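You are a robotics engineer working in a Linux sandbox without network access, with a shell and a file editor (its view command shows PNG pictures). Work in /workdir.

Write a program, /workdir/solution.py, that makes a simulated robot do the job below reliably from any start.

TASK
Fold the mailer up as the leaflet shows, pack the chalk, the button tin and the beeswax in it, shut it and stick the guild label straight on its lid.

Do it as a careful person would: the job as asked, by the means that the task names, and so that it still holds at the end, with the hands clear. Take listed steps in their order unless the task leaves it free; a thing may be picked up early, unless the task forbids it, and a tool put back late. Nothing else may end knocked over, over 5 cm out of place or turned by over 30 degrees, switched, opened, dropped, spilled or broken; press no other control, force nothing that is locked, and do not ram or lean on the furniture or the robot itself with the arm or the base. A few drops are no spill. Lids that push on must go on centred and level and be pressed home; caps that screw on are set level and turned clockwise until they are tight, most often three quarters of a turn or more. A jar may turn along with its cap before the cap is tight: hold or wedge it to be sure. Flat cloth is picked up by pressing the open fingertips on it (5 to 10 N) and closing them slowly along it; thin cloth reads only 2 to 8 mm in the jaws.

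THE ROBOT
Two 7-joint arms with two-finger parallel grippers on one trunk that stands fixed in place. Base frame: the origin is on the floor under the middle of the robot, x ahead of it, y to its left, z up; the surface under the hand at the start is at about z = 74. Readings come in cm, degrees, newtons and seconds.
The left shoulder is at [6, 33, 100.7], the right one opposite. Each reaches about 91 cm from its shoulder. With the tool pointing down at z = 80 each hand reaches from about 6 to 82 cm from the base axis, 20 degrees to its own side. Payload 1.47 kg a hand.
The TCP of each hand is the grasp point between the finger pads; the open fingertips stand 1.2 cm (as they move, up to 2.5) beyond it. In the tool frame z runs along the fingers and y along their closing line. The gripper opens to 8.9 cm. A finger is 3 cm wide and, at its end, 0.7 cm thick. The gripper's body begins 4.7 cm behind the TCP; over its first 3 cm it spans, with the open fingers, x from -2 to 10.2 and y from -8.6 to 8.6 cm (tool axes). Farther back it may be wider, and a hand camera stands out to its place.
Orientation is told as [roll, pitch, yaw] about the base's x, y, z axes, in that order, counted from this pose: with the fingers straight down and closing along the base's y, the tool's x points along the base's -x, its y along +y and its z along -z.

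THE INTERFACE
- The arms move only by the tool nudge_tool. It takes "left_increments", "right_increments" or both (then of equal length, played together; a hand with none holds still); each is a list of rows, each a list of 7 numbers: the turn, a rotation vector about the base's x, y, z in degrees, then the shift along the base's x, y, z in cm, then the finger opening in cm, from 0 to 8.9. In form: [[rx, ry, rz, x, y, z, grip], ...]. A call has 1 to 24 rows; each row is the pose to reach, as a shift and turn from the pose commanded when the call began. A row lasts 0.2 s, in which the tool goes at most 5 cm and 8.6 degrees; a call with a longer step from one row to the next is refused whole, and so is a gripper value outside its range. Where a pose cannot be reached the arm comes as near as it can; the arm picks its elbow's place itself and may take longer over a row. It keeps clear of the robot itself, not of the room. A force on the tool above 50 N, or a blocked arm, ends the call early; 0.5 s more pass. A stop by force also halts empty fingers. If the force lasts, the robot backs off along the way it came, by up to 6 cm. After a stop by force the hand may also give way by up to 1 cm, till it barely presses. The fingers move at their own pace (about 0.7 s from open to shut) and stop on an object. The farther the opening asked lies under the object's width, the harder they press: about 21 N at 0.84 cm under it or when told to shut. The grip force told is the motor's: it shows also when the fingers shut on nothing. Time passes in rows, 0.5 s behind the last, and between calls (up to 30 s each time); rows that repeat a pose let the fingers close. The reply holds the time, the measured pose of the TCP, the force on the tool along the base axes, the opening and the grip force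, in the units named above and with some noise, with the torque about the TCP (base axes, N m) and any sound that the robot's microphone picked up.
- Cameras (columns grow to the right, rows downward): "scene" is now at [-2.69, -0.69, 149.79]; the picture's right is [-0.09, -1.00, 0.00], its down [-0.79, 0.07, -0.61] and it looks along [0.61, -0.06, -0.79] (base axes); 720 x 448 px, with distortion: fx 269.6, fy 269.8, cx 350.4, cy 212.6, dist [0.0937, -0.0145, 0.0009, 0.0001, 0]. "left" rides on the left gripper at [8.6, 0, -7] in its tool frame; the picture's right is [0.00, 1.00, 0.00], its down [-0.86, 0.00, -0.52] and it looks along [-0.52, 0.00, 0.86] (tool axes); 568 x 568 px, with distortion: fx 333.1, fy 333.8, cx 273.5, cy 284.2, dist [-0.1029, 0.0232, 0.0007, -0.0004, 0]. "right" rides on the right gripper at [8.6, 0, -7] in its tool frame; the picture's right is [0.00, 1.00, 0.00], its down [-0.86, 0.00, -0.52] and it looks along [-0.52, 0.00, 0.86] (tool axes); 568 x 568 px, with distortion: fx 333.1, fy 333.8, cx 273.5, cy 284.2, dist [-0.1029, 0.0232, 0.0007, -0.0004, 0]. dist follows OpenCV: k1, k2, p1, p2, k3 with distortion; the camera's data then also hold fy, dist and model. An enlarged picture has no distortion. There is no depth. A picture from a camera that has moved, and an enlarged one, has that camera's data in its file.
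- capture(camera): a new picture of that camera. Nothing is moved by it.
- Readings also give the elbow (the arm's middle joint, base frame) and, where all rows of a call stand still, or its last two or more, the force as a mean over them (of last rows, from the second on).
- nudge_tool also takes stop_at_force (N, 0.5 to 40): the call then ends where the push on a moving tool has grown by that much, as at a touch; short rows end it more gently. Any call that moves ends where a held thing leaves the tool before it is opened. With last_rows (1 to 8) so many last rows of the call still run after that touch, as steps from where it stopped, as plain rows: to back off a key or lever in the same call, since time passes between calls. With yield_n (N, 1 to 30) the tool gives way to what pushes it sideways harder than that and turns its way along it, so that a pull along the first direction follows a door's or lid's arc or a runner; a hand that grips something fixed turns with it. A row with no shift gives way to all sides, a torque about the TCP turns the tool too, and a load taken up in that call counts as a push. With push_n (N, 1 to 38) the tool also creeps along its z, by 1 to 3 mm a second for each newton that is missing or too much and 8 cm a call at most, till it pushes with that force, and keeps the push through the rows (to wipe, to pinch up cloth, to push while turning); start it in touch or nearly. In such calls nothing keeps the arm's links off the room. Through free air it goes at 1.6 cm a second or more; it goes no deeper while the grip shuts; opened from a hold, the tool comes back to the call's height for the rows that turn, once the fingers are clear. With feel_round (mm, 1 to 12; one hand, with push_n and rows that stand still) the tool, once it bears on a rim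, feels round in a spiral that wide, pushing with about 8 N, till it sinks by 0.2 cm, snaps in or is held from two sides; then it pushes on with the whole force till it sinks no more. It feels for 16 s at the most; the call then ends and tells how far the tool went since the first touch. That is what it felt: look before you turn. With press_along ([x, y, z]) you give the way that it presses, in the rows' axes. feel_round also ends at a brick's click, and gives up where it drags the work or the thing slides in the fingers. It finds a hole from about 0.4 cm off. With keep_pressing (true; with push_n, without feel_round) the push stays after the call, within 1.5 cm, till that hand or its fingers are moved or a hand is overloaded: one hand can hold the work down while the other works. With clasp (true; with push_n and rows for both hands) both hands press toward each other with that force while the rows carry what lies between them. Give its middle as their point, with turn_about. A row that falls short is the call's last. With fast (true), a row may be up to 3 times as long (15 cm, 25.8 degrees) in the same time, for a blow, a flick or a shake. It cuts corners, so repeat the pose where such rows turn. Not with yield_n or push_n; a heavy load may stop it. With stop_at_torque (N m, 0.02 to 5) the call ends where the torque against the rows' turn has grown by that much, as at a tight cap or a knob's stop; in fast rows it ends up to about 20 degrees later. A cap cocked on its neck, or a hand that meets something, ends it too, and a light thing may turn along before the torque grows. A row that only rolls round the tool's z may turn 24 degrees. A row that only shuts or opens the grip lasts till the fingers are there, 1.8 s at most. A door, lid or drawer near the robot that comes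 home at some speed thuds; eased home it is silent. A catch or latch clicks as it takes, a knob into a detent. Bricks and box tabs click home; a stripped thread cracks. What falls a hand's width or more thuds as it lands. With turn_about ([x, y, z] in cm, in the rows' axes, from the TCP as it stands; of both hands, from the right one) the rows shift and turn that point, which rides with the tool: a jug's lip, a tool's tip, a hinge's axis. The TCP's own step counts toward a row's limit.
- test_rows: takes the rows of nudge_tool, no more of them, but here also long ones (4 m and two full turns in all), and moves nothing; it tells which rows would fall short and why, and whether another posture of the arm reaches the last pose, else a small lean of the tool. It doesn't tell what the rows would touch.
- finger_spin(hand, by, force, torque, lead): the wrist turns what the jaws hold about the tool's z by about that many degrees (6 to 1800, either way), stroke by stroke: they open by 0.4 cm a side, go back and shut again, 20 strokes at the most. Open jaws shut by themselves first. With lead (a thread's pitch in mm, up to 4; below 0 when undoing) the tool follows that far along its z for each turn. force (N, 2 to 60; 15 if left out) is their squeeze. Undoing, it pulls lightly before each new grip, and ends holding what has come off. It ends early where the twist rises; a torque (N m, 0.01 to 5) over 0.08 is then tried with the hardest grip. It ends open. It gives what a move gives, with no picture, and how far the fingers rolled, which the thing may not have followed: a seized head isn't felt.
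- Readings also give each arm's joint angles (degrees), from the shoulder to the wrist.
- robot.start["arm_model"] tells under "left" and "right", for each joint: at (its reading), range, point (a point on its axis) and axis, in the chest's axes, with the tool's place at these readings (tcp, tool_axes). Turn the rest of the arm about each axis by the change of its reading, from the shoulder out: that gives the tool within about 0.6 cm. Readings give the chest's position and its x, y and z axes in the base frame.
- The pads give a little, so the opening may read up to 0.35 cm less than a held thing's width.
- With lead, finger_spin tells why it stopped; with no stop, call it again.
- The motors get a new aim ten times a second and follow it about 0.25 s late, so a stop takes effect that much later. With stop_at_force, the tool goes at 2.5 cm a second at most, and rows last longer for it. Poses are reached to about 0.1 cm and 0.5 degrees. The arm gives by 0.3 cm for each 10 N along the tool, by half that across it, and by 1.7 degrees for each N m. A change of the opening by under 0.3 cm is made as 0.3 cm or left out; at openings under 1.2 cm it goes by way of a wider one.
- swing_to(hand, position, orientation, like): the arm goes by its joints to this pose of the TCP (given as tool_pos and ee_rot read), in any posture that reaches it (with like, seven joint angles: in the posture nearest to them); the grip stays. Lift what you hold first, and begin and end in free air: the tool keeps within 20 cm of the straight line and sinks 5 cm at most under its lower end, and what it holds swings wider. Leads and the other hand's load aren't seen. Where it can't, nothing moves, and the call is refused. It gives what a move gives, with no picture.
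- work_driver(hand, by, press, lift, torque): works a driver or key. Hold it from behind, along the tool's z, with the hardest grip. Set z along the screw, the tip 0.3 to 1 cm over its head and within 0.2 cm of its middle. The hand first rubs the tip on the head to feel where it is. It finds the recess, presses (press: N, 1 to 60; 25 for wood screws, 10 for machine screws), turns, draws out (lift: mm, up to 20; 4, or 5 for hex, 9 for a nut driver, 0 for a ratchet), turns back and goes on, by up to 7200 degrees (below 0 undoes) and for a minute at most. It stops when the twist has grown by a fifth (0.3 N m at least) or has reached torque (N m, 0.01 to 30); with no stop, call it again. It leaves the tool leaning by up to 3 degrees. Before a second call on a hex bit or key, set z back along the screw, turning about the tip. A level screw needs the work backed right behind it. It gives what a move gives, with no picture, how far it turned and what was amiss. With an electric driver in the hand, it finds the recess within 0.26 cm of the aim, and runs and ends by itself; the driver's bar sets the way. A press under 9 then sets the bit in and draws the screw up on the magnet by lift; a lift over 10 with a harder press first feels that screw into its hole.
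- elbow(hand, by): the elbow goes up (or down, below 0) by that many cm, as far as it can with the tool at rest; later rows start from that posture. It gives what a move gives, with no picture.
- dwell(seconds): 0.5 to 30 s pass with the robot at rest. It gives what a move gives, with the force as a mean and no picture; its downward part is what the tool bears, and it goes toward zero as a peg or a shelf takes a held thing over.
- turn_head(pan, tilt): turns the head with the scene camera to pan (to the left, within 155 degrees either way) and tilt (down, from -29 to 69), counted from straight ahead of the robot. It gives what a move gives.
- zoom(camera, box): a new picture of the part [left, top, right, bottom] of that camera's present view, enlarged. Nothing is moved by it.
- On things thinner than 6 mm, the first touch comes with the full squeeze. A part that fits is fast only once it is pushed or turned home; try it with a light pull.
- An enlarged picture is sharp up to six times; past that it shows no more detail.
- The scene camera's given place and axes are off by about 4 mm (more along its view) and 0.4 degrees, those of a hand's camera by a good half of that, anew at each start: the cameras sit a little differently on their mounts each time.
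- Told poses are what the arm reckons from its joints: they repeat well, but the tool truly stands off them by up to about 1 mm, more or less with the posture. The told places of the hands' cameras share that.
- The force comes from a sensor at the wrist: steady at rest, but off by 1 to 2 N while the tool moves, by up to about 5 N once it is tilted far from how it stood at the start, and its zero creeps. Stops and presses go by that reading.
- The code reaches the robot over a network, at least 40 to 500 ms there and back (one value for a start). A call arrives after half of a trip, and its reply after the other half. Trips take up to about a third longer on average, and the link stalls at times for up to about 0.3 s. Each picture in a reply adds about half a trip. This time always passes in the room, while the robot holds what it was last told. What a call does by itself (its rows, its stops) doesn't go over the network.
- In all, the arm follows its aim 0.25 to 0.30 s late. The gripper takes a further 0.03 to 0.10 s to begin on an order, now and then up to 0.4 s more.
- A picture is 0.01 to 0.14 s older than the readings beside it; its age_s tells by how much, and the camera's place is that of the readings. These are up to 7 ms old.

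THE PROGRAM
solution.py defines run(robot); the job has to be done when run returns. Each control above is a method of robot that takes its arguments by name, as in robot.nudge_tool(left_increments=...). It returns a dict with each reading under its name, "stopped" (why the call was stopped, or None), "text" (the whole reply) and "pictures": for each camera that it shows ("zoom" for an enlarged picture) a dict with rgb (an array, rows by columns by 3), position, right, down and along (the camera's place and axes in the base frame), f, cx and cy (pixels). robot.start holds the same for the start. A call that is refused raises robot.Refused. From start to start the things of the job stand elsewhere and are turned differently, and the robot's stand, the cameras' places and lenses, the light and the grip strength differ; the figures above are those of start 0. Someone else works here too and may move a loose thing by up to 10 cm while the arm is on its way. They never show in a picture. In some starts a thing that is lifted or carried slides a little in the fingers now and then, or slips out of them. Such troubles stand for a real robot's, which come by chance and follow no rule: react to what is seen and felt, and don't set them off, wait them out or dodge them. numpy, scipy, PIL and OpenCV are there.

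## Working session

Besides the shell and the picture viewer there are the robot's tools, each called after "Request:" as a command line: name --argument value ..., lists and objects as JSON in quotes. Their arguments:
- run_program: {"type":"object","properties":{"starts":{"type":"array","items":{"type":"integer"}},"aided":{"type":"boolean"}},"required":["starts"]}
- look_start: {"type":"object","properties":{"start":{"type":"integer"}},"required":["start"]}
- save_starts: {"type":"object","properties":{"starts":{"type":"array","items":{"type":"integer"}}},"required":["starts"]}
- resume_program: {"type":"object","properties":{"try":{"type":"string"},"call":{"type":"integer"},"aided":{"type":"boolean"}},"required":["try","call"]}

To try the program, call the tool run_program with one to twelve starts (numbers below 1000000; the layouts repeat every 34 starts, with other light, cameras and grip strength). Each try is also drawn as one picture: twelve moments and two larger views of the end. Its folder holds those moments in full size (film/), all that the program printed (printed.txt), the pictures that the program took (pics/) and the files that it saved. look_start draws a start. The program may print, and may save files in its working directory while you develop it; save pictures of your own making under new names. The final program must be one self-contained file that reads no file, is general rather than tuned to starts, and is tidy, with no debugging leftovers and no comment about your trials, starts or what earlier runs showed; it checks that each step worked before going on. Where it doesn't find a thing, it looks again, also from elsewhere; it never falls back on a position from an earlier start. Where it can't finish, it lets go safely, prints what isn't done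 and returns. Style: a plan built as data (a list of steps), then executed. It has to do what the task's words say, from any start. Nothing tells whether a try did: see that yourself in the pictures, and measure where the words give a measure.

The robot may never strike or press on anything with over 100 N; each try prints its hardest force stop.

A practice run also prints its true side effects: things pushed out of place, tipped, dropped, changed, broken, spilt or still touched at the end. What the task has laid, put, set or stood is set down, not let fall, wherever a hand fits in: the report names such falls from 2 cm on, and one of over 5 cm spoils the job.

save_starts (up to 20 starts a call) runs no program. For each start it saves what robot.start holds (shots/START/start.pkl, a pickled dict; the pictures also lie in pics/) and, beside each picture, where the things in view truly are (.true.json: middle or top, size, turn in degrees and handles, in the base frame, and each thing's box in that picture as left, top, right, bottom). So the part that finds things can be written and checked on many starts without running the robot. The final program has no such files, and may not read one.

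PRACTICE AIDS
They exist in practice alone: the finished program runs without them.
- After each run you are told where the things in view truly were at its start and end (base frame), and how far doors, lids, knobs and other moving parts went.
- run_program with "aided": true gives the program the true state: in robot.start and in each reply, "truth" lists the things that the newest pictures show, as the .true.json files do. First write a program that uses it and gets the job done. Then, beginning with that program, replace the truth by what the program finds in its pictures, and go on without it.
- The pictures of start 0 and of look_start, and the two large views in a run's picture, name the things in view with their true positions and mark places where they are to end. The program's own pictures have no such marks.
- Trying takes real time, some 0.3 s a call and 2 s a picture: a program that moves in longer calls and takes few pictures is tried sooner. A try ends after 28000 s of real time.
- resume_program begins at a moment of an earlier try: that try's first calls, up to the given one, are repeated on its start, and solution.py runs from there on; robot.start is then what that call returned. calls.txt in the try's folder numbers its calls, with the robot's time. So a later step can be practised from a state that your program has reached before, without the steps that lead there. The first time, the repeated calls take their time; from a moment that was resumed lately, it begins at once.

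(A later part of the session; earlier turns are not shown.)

```bash
cd /workdir && wc -l src/*.py && cat src/a_base.py src/b_arm.py
```

```text
  118 src/a_base.py
  322 src/b_arm.py
  297 src/c_pic.py
  461 src/d_table.py
  461 src/e_fold.py
  143 src/f_label.py
   64 src/g_plan.py
 1866 total
"""Fold a card mailer, pack three things in it, shut it and stick a label on its lid.

Lengths are in cm, angles in degrees, forces in N. Places on the mailer are given in its own
frame: u to its right, v toward its lid and z up from the table.
"""
import contextlib
import itertools
from collections import namedtuple

import cv2
import numpy as np
from scipy import ndimage
from scipy.spatial.transform import Rotation

TABLE = 74.0
CARD = 0.28
OPEN = 8.9


class Failed(Exception):
    """A step did not have its effect."""


class OutOfReach(Failed):
    """An arm fell short of a pose."""


# ---------------------------------------------------------------- geometry

def vec(*values):
    return np.array(values, float)


def norm(v):
    return float(np.linalg.norm(v))


def unit(v):
    return np.asarray(v, float) / norm(v)


def cs(angle):
    return np.cos(np.radians(angle)), np.sin(np.radians(angle))


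def wrap(angle, period=360):
    return (angle + period / 2) % period - period / 2


def heading(v):
    return float(np.degrees(np.arctan2(v[1], v[0])))


def about(axis, angle):
    return Rotation.from_rotvec(unit(axis) * angle, degrees=True).as_matrix()


def rx(angle):
    return about((1, 0, 0), angle)


def ry(angle):
    return about((0, 1, 0), angle)


def rz(angle):
    return about((0, 0, 1), angle)


def rotvec(rotation):
    return Rotation.from_matrix(rotation).as_rotvec(degrees=True)


DOWN = np.diag([-1.0, 1.0, -1.0])


def down(yaw):
    """The tool's axes with the fingers straight down."""
    return rz(yaw) @ DOWN


class Place:
    """A level frame on the table: its middle and the heading of its u axis."""

    def __init__(self, middle, yaw):
        self.origin = vec(middle[0], middle[1], TABLE)
        self.yaw = float(yaw)
        self.axes = rz(yaw)

    def __call__(self, u, v, z=0.0):
        return self.origin + self.axes @ vec(u, v, z)

    def world(self, points):
        return np.asarray(points, float) @ self.axes.T + self.origin

    def local(self, points):
        return (np.asarray(points, float) - self.origin) @ self.axes


Pose = namedtuple('Pose', 'position rotation opening')


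def finger_reach(opening):
    """How far the fingertips stand beyond the TCP; the fingers swing on 5.5 cm links."""
    return np.sqrt(5.5 ** 2 - (opening / 2 - 0.9) ** 2) - 2.976


def tips_at(point, rotation, opening):
    """The pose that puts the middle between the fingertips at a point."""
    return Pose(np.asarray(point, float) - rotation[:, 2] * finger_reach(opening), rotation, opening)


def between(a, b, share):
    turn = Rotation.from_rotvec(rotvec(b.rotation @ a.rotation.T) * share, degrees=True)
    return Pose(a.position + (b.position - a.position) * share, turn.as_matrix() @ a.rotation,
                a.opening + (b.opening - a.opening) * share)


# ---------------------------------------------------------------- the arms

class Linkage:
    """The joints of one arm, to choose postures and to tell what it reaches."""

    def __init__(self, model, chest):
        self.rest = vec(*model['at'])
        self.low, self.high = np.array(model['range'], float).T
        self.points = np.array(model['point']) + chest
        self.axes = np.array([unit(axis) for axis in model['axis']])
        self.tcp = vec(*model['tcp']) + chest
        self.tool = Rotation.from_matrix(np.array(model['tool_axes']).T).as_matrix()
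        self.shoulder = self.points[0]

    def forward(self, joints):
        """The TCP, the tool's axes, and each joint's point and axis."""
        turns = Rotation.from_rotvec(self.axes * (joints - self.rest)[:, None], degrees=True)
        rotation, shift, points, axes = np.eye(3), np.zeros(3), [], []
        for point, axis, turn in zip(self.points, self.axes, turns.as_matrix()):
            points.append(rotation @ point + shift)
            axes.append(rotation @ axis)
            shift = shift + rotation @ (point - turn @ point)
            rotation = rotation @ turn
        return rotation @ self.tcp + shift, rotation @ self.tool, np.array(points), np.array(axes)

    def solve(self, pose, seed, free=(0, 1, 2, 3, 4, 5, 6)):
        """Joint angles for a pose, found from a seed; None if it is out of reach."""
        joints, free = vec(*seed), list(free)
        for _ in range(70):
            tcp, tool, points, axes = self.forward(joints)
            error = np.r_[(pose.position - tcp) / 30, np.radians(rotvec(pose.rotation @ tool.T))]
            if norm(error) < 2e-3:
                return joints
            jacobian = np.vstack([np.cross(axes, tcp - points).T / 30, axes.T])[:, free]
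            damping = (1e-3 + 0.05 * error @ error) * np.eye(6)
            step = np.degrees(jacobian.T @ np.linalg.solve(jacobian @ jacobian.T + damping, error))
            joints[free] += step * min(1, 20 / np.abs(step).max())
            joints[:6] = np.clip(joints[:6], self.low[:6], self.high[:6])
            joints[6] = wrap(joints[6])
        return None

    def margins(self, joints):
        return np.minimum(joints - self.low, self.high - joints)

    def upright(self, pose):
        """The posture for a pose with the elbow straight above the arm's line."""
        return self.solve(pose, (25, 0, 0, 110, 0, 70, -90), free=(0, 1, 3, 4, 5, 6))

    def postures(self, pose):
        """(cost, joints) for a pose: best far from the joints' ends and with a high elbow."""
        shoulders = ((0, 0, 0), (30, 10, 20), (-20, 10, 40), (30, 10, -30), (50, 20, 10),
                     (10, 30, -70), (-10, 30, 70))
        wrists = ((0, 60), (0, -50), (100, 60), (-100, 60))
        found = []
        for shoulder, wrist in itertools.product(shoulders, wrists):
            joints = self.solve(pose, (*shoulder, 125, *wrist, 0))
            if joints is not None:
                cost = (np.maximum(0, 35 - self.margins(joints)).sum()
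                        + 1.5 * max(0, 40 - abs(joints[5])) - 1.5 * self.forward(joints)[2][3, 2]
                        + 0.15 * abs(joints[4]) + 0.1 * abs(joints[2]))
                found.append((cost, joints))
        return sorted(found, key=lambda entry: entry[0])

    def halfway(self, start, goal):
        """A posture between two others, with the tool no lower than in either."""
        floor = min(self.forward(joints)[0][2] for joints in (start, goal)) - 0.5
        joints = (start + goal) / 2
        for _ in range(30):
            tcp, _, points, axes = self.forward(joints)
            if tcp[2] >= floor:
                break
            joints = joints + 2 * unit(np.cross(axes, tcp - points)[:, 2] * (0, 1, 0, 1, 0, 0, 0))
        return joints

    def swings_true(self, start, goal):
        """Whether one swing between two postures keeps the tool near the straight line."""
        path = np.array([self.forward(start + (goal - start) * t)[0] for t in np.linspace(0, 1, 13)])
        line = path[-1] - path[0]
        along = np.clip((path - path[0]) @ line / max(line @ line, 1e-6), 0, 1)
        aside = np.linalg.norm(path - path[0] - along[:, None] * line, axis=1).max()
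        return aside < 17 and path[:, 2].min() > min(path[0, 2], path[-1, 2]) - 4


class Hand:
    """One arm with its gripper.

    A stance is a pose by the mailer, the same for either hand: (a, v, z, lean_a, lean_v, spin,
    opening). The fingertips are at a, v, z, with a counted outward on the hand's own side; the
    gripper's body leans outward and toward the lid; at spin 0 its camera is on the robot's side,
    at 90 on the inner side. Values left out at the end stay as they are.
    """

    def __init__(self, rig, name):
        self.rig, self.name = rig, name
        self.side = -1 if name == 'left' else 1
        self.linkage = Linkage(rig.reply['arm_model'][name], vec(*rig.reply['chest position']))
        self.aim = self.measured()._replace(opening=min(self.width, OPEN))
        self.load = None

    def reading(self, key):
        return np.array(self.rig.reply[f'{self.name}_{key}'], float)

    @property
    def width(self):
        return float(self.reading('width'))

    @property
    def pinching(self):
        return self.aim.opening == 0 and self.width > 0.15

    @property
    def force(self):
        return self.reading('ft_force')

    @property
    def joints(self):
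        return self.reading('joint angles')

    def measured(self):
        turn = Rotation.from_euler('xyz', self.reading('ee_rot'), degrees=True).as_matrix()
        return Pose(self.reading('tool_pos'), turn @ DOWN, self.width)

    def tips(self):
        pose = self.measured()
        return pose.position + pose.rotation[:, 2] * finger_reach(self.aim.opening)

    def lag(self):
        """How far, and by what angle, the hand stands off its aim."""
        pose = self.measured()
        return norm(pose.position - self.aim.position), norm(rotvec(pose.rotation @ self.aim.rotation.T))

    def resync(self):
        self.aim = self.measured()._replace(opening=self.aim.opening)

    def pose_of(self, stance):
        a, v, z, lean_a, lean_v, spin, opening = stance
        box = self.rig.box
        rotation = box.axes @ rx(-lean_v) @ ry(self.side * lean_a) @ down(90 - self.side * spin)
        return tips_at(box(self.side * a, v, z), rotation, opening)

    def stance(self):
        box, (position, rotation, opening) = self.rig.box, self.aim
        u, v, z = box.local(position + rotation[:, 2] * finger_reach(opening))
        x, y, w = Rotation.from_matrix(box.axes.T @ rotation @ DOWN).as_euler('XYZ', degrees=True)
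        return vec(self.side * u, v, z, self.side * y, -x, (self.side * (90 - w) + 60) % 360 - 60, opening)

    def go(self, *stances, **options):
        return self.rig.go({self: stances}, **options)

    def move(self, *poses, **options):
        return self.rig.move({self: poses}, **options)

    def shift(self, offset, **options):
        return self.move(self.aim._replace(position=self.aim.position + offset), **options)

    def retreat(self, offset, height=-np.inf):
        """Shift, and rise to a height over the table at least, as far as the arm reaches."""
        rise = max(0, TABLE + height - self.tips()[2] - offset[2])
        with contextlib.suppress(OutOfReach):
            self.shift(offset + vec(0, 0, rise), step=3)

    def grip(self, opening):
        self.aim = self.aim._replace(opening=opening)
        return self.move(self.aim)

    def press(self, force):
        """Bear down, and keep doing so until this hand is moved."""
        self.move(*[self.aim] * 6, push_n=force, keep_pressing=True, press_along=[0, 0, -1])

    def swing(self, pose, joints):
        orientation = Rotation.from_matrix(pose.rotation @ DOWN).as_euler('xyz', degrees=True)
        reply = self.rig.call('swing_to', hand=self.name, position=pose.position.tolist(),
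                              orientation=orientation.tolist(), like=joints.tolist())
        self.aim = pose._replace(opening=self.aim.opening)
        if reply['stopped']:
            self.resync()
            self.check_load(reply['stopped'])
            raise Failed(reply['stopped'])

    def check_load(self, stopped):
        if self.load and 'held thing' in stopped:
            self.lose_load()

    def lose_load(self):
        load, self.load = self.load, None
        raise Failed(f'the {load} has left the fingers')

    def travel(self, pose):
        """Go through free air to a pose, with the elbow up."""
        joints = self.linkage.upright(pose)
        if joints is None:
            raise Failed(f'the {self.name} arm does not reach its place')
        self.fly(pose, joints)
        if pose.opening != self.aim.opening:
            self.grip(pose.opening)

    def picture(self):
        return Picture(self.rig.call('capture', camera=self.name)['pictures'][self.name])

    def straighten(self):
        """Bring the elbow back up if it has drifted; the tool must be in free air."""
        joints = self.linkage.upright(self.aim)
        if joints is not None and np.abs(joints - self.joints)[:3].max() > 30:
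            self.fly(self.aim, joints)

    def fly(self, pose, joints, splits=5):
        """Go through free air to a pose in a given posture; a swing that would stray is halved."""
        if not splits or self.linkage.swings_true(self.joints, joints):
            try:
                return self.swing(pose, joints)
            except self.rig.robot.Refused:
                if not splits:
                    return self.move(pose._replace(opening=self.aim.opening))
        halfway = self.linkage.halfway(self.joints, joints)
        self.fly(Pose(*self.linkage.forward(halfway)[:2], self.aim.opening), halfway, splits - 1)
        return self.fly(pose, joints, splits - 1)


class Rig:
    """The robot: it plays moves of one or both hands and takes pictures."""

    def __init__(self, robot):
        self.robot, self.reply = robot, robot.start
        self.left, self.right = Hand(self, 'left'), Hand(self, 'right')
        self.box = None
        self.clicks = 0
        self.head = None
        self.head_error = np.zeros(3)

    def call(self, control, **arguments):
        reply = getattr(self.robot, control)(**arguments)
        if 'left_tool_pos' in reply:
            self.reply = reply
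        self.clicks += sum('heard' in line and 'click' in line for line in reply['text'].splitlines())
        return reply

    def dwell(self, seconds):
        self.call('dwell', seconds=seconds)

    def go(self, ways, step=4.0, turn=8.0, **options):
        """Take each hand through its stances; the hands' n-th stances are reached together."""
        now = {hand: hand.stance() for hand in ways}
        poses = {hand: [] for hand in ways}
        for index in range(max(map(len, ways.values()))):
            given = {hand: way[min(index, len(way) - 1)] for hand, way in ways.items()}
            goal = {hand: np.r_[stance, now[hand][len(stance):]] for hand, stance in given.items()}
            rows = max(self.rows(norm((goal[hand] - now[hand])[:3]) / step,
                                 norm((goal[hand] - now[hand])[3:6]) / turn) for hand in ways)
            for hand in ways:
                poses[hand] += map(hand.pose_of, np.linspace(now[hand], goal[hand], rows + 1)[1:])
            now = goal
        return self.move(poses, step=4.9, turn=8.5, **options)

    def move(self, ways, step=4.0, turn=8.0, **options):
        """Take each hand through its poses in straight lines, easing in. True if a touch ended it."""
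        now = {hand: hand.aim for hand in ways}
        poses = {hand: [] for hand in ways}
        for index in range(max(map(len, ways.values()))):
            goal = {hand: way[min(index, len(way) - 1)] for hand, way in ways.items()}
            rows = max(self.rows(norm(goal[hand].position - now[hand].position) / step,
                                 norm(rotvec(goal[hand].rotation @ now[hand].rotation.T)) / turn)
                       for hand in ways)
            for hand in ways:
                poses[hand] += [between(now[hand], goal[hand], (row + 1) / rows) for row in range(rows)]
            now = goal
        before = {hand: [hand.aim, *way][-2] for hand, way in poses.items()}
        last_step = max(norm(now[hand].position - before[hand].position) for hand in ways)
        if last_step > 1.6:
            for hand, way in poses.items():
                way.insert(-1, between(before[hand], now[hand], 1 - 0.8 / last_step))
        total = min(map(len, poses.values()))
        for first in range(0, total, 24):
            stopped = self.play({hand: poses[hand][first:first + 24] for hand in ways}, options)
            if not stopped:
                continue
            if 'changed by as much' in stopped:
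                return True
            if 'held thing' not in stopped:
                raise Failed(stopped)
            for hand in ways:
                hand.check_load(stopped)
            done = min(first + int(stopped.split('row ')[1].split()[0]), total - 1)
            return self.move({hand: poses[hand][done:] for hand in ways}, step, turn, **options)
        return False

    @staticmethod
    def rows(*needs):
        return max(1, int(np.ceil(max(needs) - 1e-3)))

    def play(self, poses, options):
        """One call of nudge_tool; gives the reason if it was stopped."""
        increments = {
            f'{hand.name}_increments': [
                [*rotvec(pose.rotation @ hand.aim.rotation.T).tolist(),
                 *(pose.position - hand.aim.position).tolist(), float(np.clip(pose.opening, 0, OPEN))]
                for pose in way] for hand, way in poses.items()}
        reply = self.call('nudge_tool', **increments, **options)
        short = False
        for hand, way in poses.items():
            hand.aim = way[-1]
            shift, angle = hand.lag()
            short |= 'out of reach' in reply['text'] and (shift > 1 or angle > 6)
            adrift = norm(hand.force) < 3 and (shift > 0.18 or angle > 0.8)
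            if reply['stopped'] or short or adrift or 'push_n' in options:
                hand.resync()
        if short and not reply['stopped']:
            raise OutOfReach('a pose is out of reach')
        return reply['stopped']

    def close_up(self, points, margin):
        """An enlarged picture from the head that holds some points, with a margin round them."""
        if self.head is None:
            self.call('turn_head', pan=0, tilt=52)
            self.head = Picture(self.call('capture', camera='scene')['pictures']['scene'])
        pixels = self.head.project([point + (x, y, 0) for point in np.reshape(points, (-1, 3))
                                    for x, y in oblong(2 * margin, 2 * margin)])
        size = np.array(self.head.rgb.shape[1::-1]) - 1
        box = np.r_[np.clip(pixels.min(0), 0, size - 20), np.clip(pixels.max(0), 20, size)]
        data = self.call('zoom', camera='scene', box=box.round().astype(int).tolist())['pictures']['zoom']
        return Picture(data, self.head_error)
```

```bash
cd /workdir && cat src/c_pic.py
```

```text
# ---------------------------------------------------------------- the things

Panel = namedtuple('Panel', 'parent hinge axis outline')


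def mailer_panels():
    """The panels of the flat mailer, each with the crease it turns on."""
    def across(*half):
        return [*half, *[(-u, v) for u, v in reversed(half)]]

    panels = {
        'base': Panel(None, (0, 0), (1, 0), across((9.32, -5.15), (9.32, 5.15))),
        'front': Panel(None, (0, -5.15), (-1, 0), across((9.1, -5.15), (9.1, -11.25))),
        'back': Panel(None, (0, 5.15), (1, 0), across((9.1, 5.15), (9.1, 11.25))),
        'lid': Panel('back', (0, 11.25), (1, 0), across((8.4, 11.25), (8.4, 21.21))),
        'tuck': Panel('lid', (0, 21.21), (1, 0), across((7.8, 21.21), (7.8, 25.2), (7.3, 26.2), (6.2, 26.7))),
    }
    ear = [(9, 5.5), (13.5, 5.5), (13.9, 5.9), (13.9, 9.55), (11.4, 11), (9, 11.1)]
    for name, side in (('left', -1), ('right', 1)):
        for part, parent, crease, outline in (
                ('front ear', 'front', 9, [(u, -v) for u, v in ear]),
                ('back ear', 'back', 9, ear),
                ('outer', None, 9.32, [(9.32, -5.3), (15.44, -5.3), (15.44, 5.3), (9.32, 5.3)]),
                ('top', f'{name} outer', 15.44, [(15.44, -5.1), (16.11, -5.1), (16.11, 5.1), (15.44, 5.1)]),
                ('inner', f'{name} top', 16.11, [(16.11, -5), (22.06, -4.65), (22.06, 4.65), (16.11, 5)]),
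                ('wing', 'lid', 8.2, [(8.2, 11.5), (10.5, 12), (12.3, 13.4), (13.5, 15.8), (13.5, 18.9),
                                      (8.2, 20.5)])):
            panels[f'{name} {part}'] = Panel(parent, (side * crease, 0), (0, -side),
                                             [(side * u, v) for u, v in outline])
    return panels


PANELS = mailer_panels()


def flat(outline, z=0.0):
    return np.array([(u, v, z) for u, v in outline])


def prism(outline, low, high):
    return np.vstack([flat(outline, low), flat(outline, high)])


def folded(angles):
    """The corners of each panel of the mailer, with its creases folded by some angles."""
    turns = {name: about((*PANELS[name].axis, 0), angle) for name, angle in angles.items()}
    solids = []
    for name, panel in PANELS.items():
        corners = prism(panel.outline, 0, CARD)
        while name:
            if name in turns:
                hinge = vec(*PANELS[name].hinge, CARD / 2)
                corners = (corners - hinge) @ turns[name].T + hinge
            name = PANELS[name].parent
        solids.append(corners)
    return solids


def card_points(angles):
    """Points all over the panels of the mailer, with its creases folded by some angles."""
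    return np.vstack([np.linspace(a, b, 7) for corners in folded(angles)
                      for a, b in itertools.combinations(corners[:len(corners) // 2], 2)])


def ring(radius, corners):
    return [tuple(radius * vec(*cs(360 * (k + 0.5) / corners))) for k in range(corners)]


def oblong(length, width):
    return [(u * length / 2, v * width / 2) for u, v in ((-1, -1), (1, -1), (1, 1), (-1, 1))]


# A flat thing between two heights, the yaws at which it is sought, and the turn that leaves it alike.
Shape = namedtuple('Shape', 'outline low high yaws symmetry')

SHAPES = {
    'chalk': Shape(oblong(5.8, 3.8), 0, 1.7, range(0, 180, 15), 180),
    'button tin': Shape(ring(2.3, 24), 0, 1.7, [0], 1),
    'beeswax': Shape(ring(2.42, 6), 0, 1.7, range(0, 60, 15), 60),
    'label': Shape(oblong(8.5, 6), 7.57, 7.6, range(-160, -19, 5), 360),
}
ITEMS = ('button tin', 'beeswax', 'chalk')

# A finger's pad and its backing: half width, from and to where across, and how far behind the tip.
FINGER_PARTS = ((1.6, 0, 0.65, 0), (0.8, 0.65, 1.27, 0.85))


# ---------------------------------------------------------------- seeing

# Colours as (least hue, most hue, least saturation), with hues counted from that of the table.
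COLOURS = {'wood': (-6, 3.5, 0.4), 'card': (-60, -10, 0.12), 'beeswax': (3.5, 20, 0.5),
           'chalk': (30, 130, 0.25), 'button tin': (140, 220, 0.15)}

# The plan view of the table, in cells of half a centimetre.
CELL = 0.5
PLAN_X, PLAN_Y = np.arange(15, 100, CELL), np.arange(-65, 65, CELL)


class Picture:
    """A picture with the place of its camera."""

    def __init__(self, data, camera_error=0):
        self.rgb = np.ascontiguousarray(data['rgb'])
        self.eye = np.array(data['position'], float) - camera_error
        self.axes = np.array([data['right'], data['down'], data['along']], float)
        self.focus = vec(data['f'], data.get('fy', data['f']))
        self.centre = vec(data['cx'], data['cy'])
        self.distortion = data.get('dist', np.zeros(5))
        smooth = cv2.GaussianBlur(self.rgb.astype(np.float32) / 255, (0, 0), 0.8)
        hue, self.saturation, value = cv2.split(cv2.cvtColor(smooth, cv2.COLOR_RGB2HSV))
        table = (np.abs(hue - 33) < 12) & (self.saturation > 0.4) & (value > 0.4 * np.median(value))
        self.hue = hue - (np.median(hue[table]) if table.any() else 33)
        self.light = value / (np.median(value[table]) if table.any() else 0.6)

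    def project(self, points):
        rays = (np.asarray(points, float) - self.eye) @ self.axes.T
        x, y = np.clip(np.moveaxis(rays[..., :2] / np.maximum(rays[..., 2:], 0.5), -1, 0), -2, 2)
        k1, k2, p1, p2, k3 = self.distortion
        r2 = x * x + y * y
        radial = 1 + r2 * (k1 + r2 * (k2 + r2 * k3))
        bent = (x * radial + 2 * p1 * x * y + p2 * (r2 + 2 * x * x),
                y * radial + p1 * (r2 + 2 * y * y) + 2 * p2 * x * y)
        return np.stack(bent, -1) * self.focus + self.centre

    def scale(self, point):
        """Pixels to the centimetre at a point."""
        return self.focus[0] / ((point - self.eye) @ self.axes[2])

    def mask(self, colour):
        """The pixels of a colour; 'label' stands for white paper."""
        if colour == 'label':
            return (self.saturation < 0.3) & (self.light > 0.7) & ~self.mask('card')
        least, most, strength = COLOURS[colour]
        return ((self.hue - least) % 360 < most - least) & (self.saturation > strength) & (self.light > 0.12)

    def yellowness(self):
        """By how much the pixels of a warm colour are yellower than the table; little so in shadows."""
        warm = (self.hue > -8) & (self.hue < 20) & (self.saturation > 0.2) & (self.light > 0.25)
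        return np.clip(self.hue + 2, -2, 12) / 5.5 * self.saturation * self.light * warm

    def sample(self, image, points):
        pixels = self.project(points).astype(np.float32)
        return cv2.remap(image.astype(np.float32), pixels[..., 0], pixels[..., 1], cv2.INTER_LINEAR)

    def plan(self, image, height=0.0):
        """An image of this picture's size, seen from above as if it lay at some height."""
        return self.sample(image, np.stack(np.meshgrid(PLAN_X, PLAN_Y, TABLE + height, indexing='ij'), -1)[:, :, 0])

    def silhouette(self, solids):
        image = np.zeros(self.rgb.shape[:2], np.uint8)
        for corners in solids:
            hull = cv2.convexHull((self.project(corners) * 16).round().astype(np.int32))
            cv2.fillConvexPoly(image, hull, 1, shift=4)
        return image

    def cover(self, score, solids):
        """The sum of a score over what some solids cover."""
        outline = self.silhouette(solids)
        return cv2.mean(score, outline)[0] * cv2.countNonZero(outline)

    def fit(self, score, solids_for, start, steps):
        """The values, near some start, whose solids cover most of a score in this picture."""
        best, score = vec(*start), score.astype(np.float32)
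        most = self.cover(score, solids_for(best))
        for shrink in (1, 2, 4, 8, 16):
            gained = True
            while gained:
                gained = False
                for change in np.vstack([np.diag(steps), -np.diag(steps)]) / shrink:
                    while change.any() and (trial := self.cover(score, solids_for(best + change))) > most + 0.1:
                        best, most, gained = best + change, trial, True
        return best


def edges(light, blur):
    """Summed over a figure, this tells how much lighter it gets outward across the figure's outline."""
    return 100 * ndimage.gaussian_laplace(np.log(light), blur)


def cells(points):
    """The plan's row and column of some points."""
    return (np.asarray(points)[..., :2] - (PLAN_X[0], PLAN_Y[0])) / CELL


def search(plan, outlines, yaws, within=1):
    """The place where a plan best shows a figure with nothing round it, and how well (up to 1)."""
    half = int((max(np.linalg.norm(outline, axis=1).max() for outline in outlines) + 2) / CELL)
    best = (-np.inf, None)
    for yaw in yaws:
        figure = np.zeros((2 * half + 1,) * 2, np.uint8)
        for outline in outlines:
            corners = np.array(outline) @ rz(yaw)[:2, :2].T / CELL + half
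            cv2.fillPoly(figure, [(corners[:, ::-1] * 16).round().astype(np.int32)], 1, shift=4)
        rim = cv2.dilate(figure, np.ones((7, 7), np.uint8)) - figure
        match = cv2.filter2D(plan, -1, figure / figure.sum() - rim / rim.sum(), borderType=cv2.BORDER_CONSTANT)
        match = match * within
        row, column = np.unravel_index(np.argmax(match), match.shape)
        if match[row, column] > best[0]:
            best = (float(match[row, column]), Place((PLAN_X[row], PLAN_Y[column]), yaw))
    return best


def find_beeswax(picture, within):
    """The wax is almost of the table's colour, so its place is taken from the outline of its top."""
    shape = SHAPES['beeswax']
    quality, place = search(picture.plan(picture.yellowness(), shape.high), [shape.outline], shape.yaws, within)
    if quality < 0.25:
        return None
    score = -edges(picture.rgb[..., 1] + 10.0, max(0.1 * picture.scale(place.origin), 0.7))

    def top(values):
        return [Place(values[:2], values[2]).world(flat(shape.outline, shape.high))]

    fits = [picture.fit(score, top, (*place.origin[:2], yaw), (0.3, 0.3, 6)) for yaw in (0, 20, 40)]
    x, y, yaw = max(fits, key=lambda values: picture.cover(score, top(values)))
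    return Place((x, y), yaw)


def find_thing(picture, name, within=1):
    """Where a picture shows one of the items or the label; None if it does not."""
    if name == 'beeswax':
        return find_beeswax(picture, within)
    shape, own = SHAPES[name], picture.mask(name)
    plan = ndimage.grey_closing(picture.plan(own, shape.high), 4)
    quality, place = search(plan, [shape.outline], shape.yaws, within)
    if quality < 0.25:
        return None
    size = int(picture.scale(place(0, 0, shape.high)) * 0.6) | 1
    own = cv2.morphologyEx(own.astype(np.uint8), cv2.MORPH_CLOSE, np.ones((size, size), np.uint8)) > 0
    other = ~own if name == 'label' else (picture.mask('wood') | picture.mask('card')) & ~own
    solid = prism(shape.outline, shape.low, shape.high)
    x, y, yaw = picture.fit(own * 1.0 - other + 0.3 * ~(own | other),
                            lambda q: [Place(q[:2], q[2]).world(solid)],
                            (*place.origin[:2], place.yaw), (0.4, 0.4, 6 if len(shape.yaws) > 1 else 0))
    return Place((x, y), yaw)


def find_flat_mailer(picture):
    quality, place = search(picture.plan(picture.mask('card'), CARD),
                            [panel.outline for panel in PANELS.values()], range(-180, 180, 4))
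    return fit_mailer(picture, place, {})[0] if quality > 0.5 else None


def joined(mask, region):
    """The parts of a mask that reach into a region."""
    parts, _ = ndimage.label(mask)
    return mask & np.isin(parts, np.unique(parts[region]))


def fit_mailer(picture, place, angles, free=(), stride=1):
    """The mailer's place and the angles of some creases, and by how many cm2 it then misfits."""
    card, wood = picture.mask('card'), picture.mask('wood')

    def solids(values):
        frame = Place(values[:2], values[2])
        return [frame.world(corners) for corners in folded({**angles, **dict(zip(free, values[3:]))})]

    best = picture.fit(card * 1.0 - wood, solids, (*place.origin[:2], place.yaw, *[angles[name] for name in free]),
                       (0.4 * stride, 0.4 * stride, 1.5 * stride, *[6] * len(free)))
    scale = picture.scale(place.origin)
    slack = np.ones((int(scale * 1.2) | 1,) * 2, np.uint8)
    outline = picture.silhouette(solids(best))
    stray = joined(card, outline > 0) & (cv2.dilate(outline, slack) == 0)
    missing = joined(wood, outline == 0) & (cv2.erode(outline, slack) > 0)
    misfit = (stray.sum() + missing.sum()) / scale ** 2
    return Place(best[:2], best[2]), dict(zip(free, best[3:])), misfit


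def find_table_edge(picture):
    """The x of the table's front edge ahead of the robot: its top and its 3 cm deep front face."""
    xs, ys = np.arange(25, 55, 0.1), np.arange(-35, 35, 0.5)
    grid = np.stack(np.meshgrid(xs, ys, indexing='ij'), -1)
    steps = []
    for height in (TABLE, TABLE - 3):
        light = picture.sample(np.log(picture.light + 0.05), np.dstack([grid, np.full(grid.shape[:2], height)]))
        steps.append(np.minimum(np.abs(ndimage.gaussian_filter1d(light, 1.5, axis=0, order=1)), 0.03).mean(1))
    return float(xs[np.argmax(steps[0] + steps[1])])


def finger_error(picture, hand):
    """By what level shift a picture misplaces a hand's fingertips."""
    position, rotation, opening = hand.measured()
    tips = position + rotation[:, 2] * finger_reach(opening)
    parts = [tips + prism([(x, side * (opening / 2 + 0.07 + y)) for x in (-half, half) for y in (inner, outer)],
                          -start, -2.5) @ rotation.T for side in (-1, 1) for half, inner, outer, start in FINGER_PARTS]

    def fingers(error):
        return [part + (*error, 0) for part in parts]

    coarse, fine = [edges(picture.light + 0.3, picture.scale(tips) * blur) for blur in (0.2, 0.06)]
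    guesses = itertools.product(np.arange(-1.5, 1.6, 0.25), repeat=2)
    error = max(guesses, key=lambda guess: picture.cover(coarse, fingers(guess)))
    for score in (coarse, fine):
        error = picture.fit(score, fingers, error, (0.2, 0.2))
    return vec(*error, 0)
```

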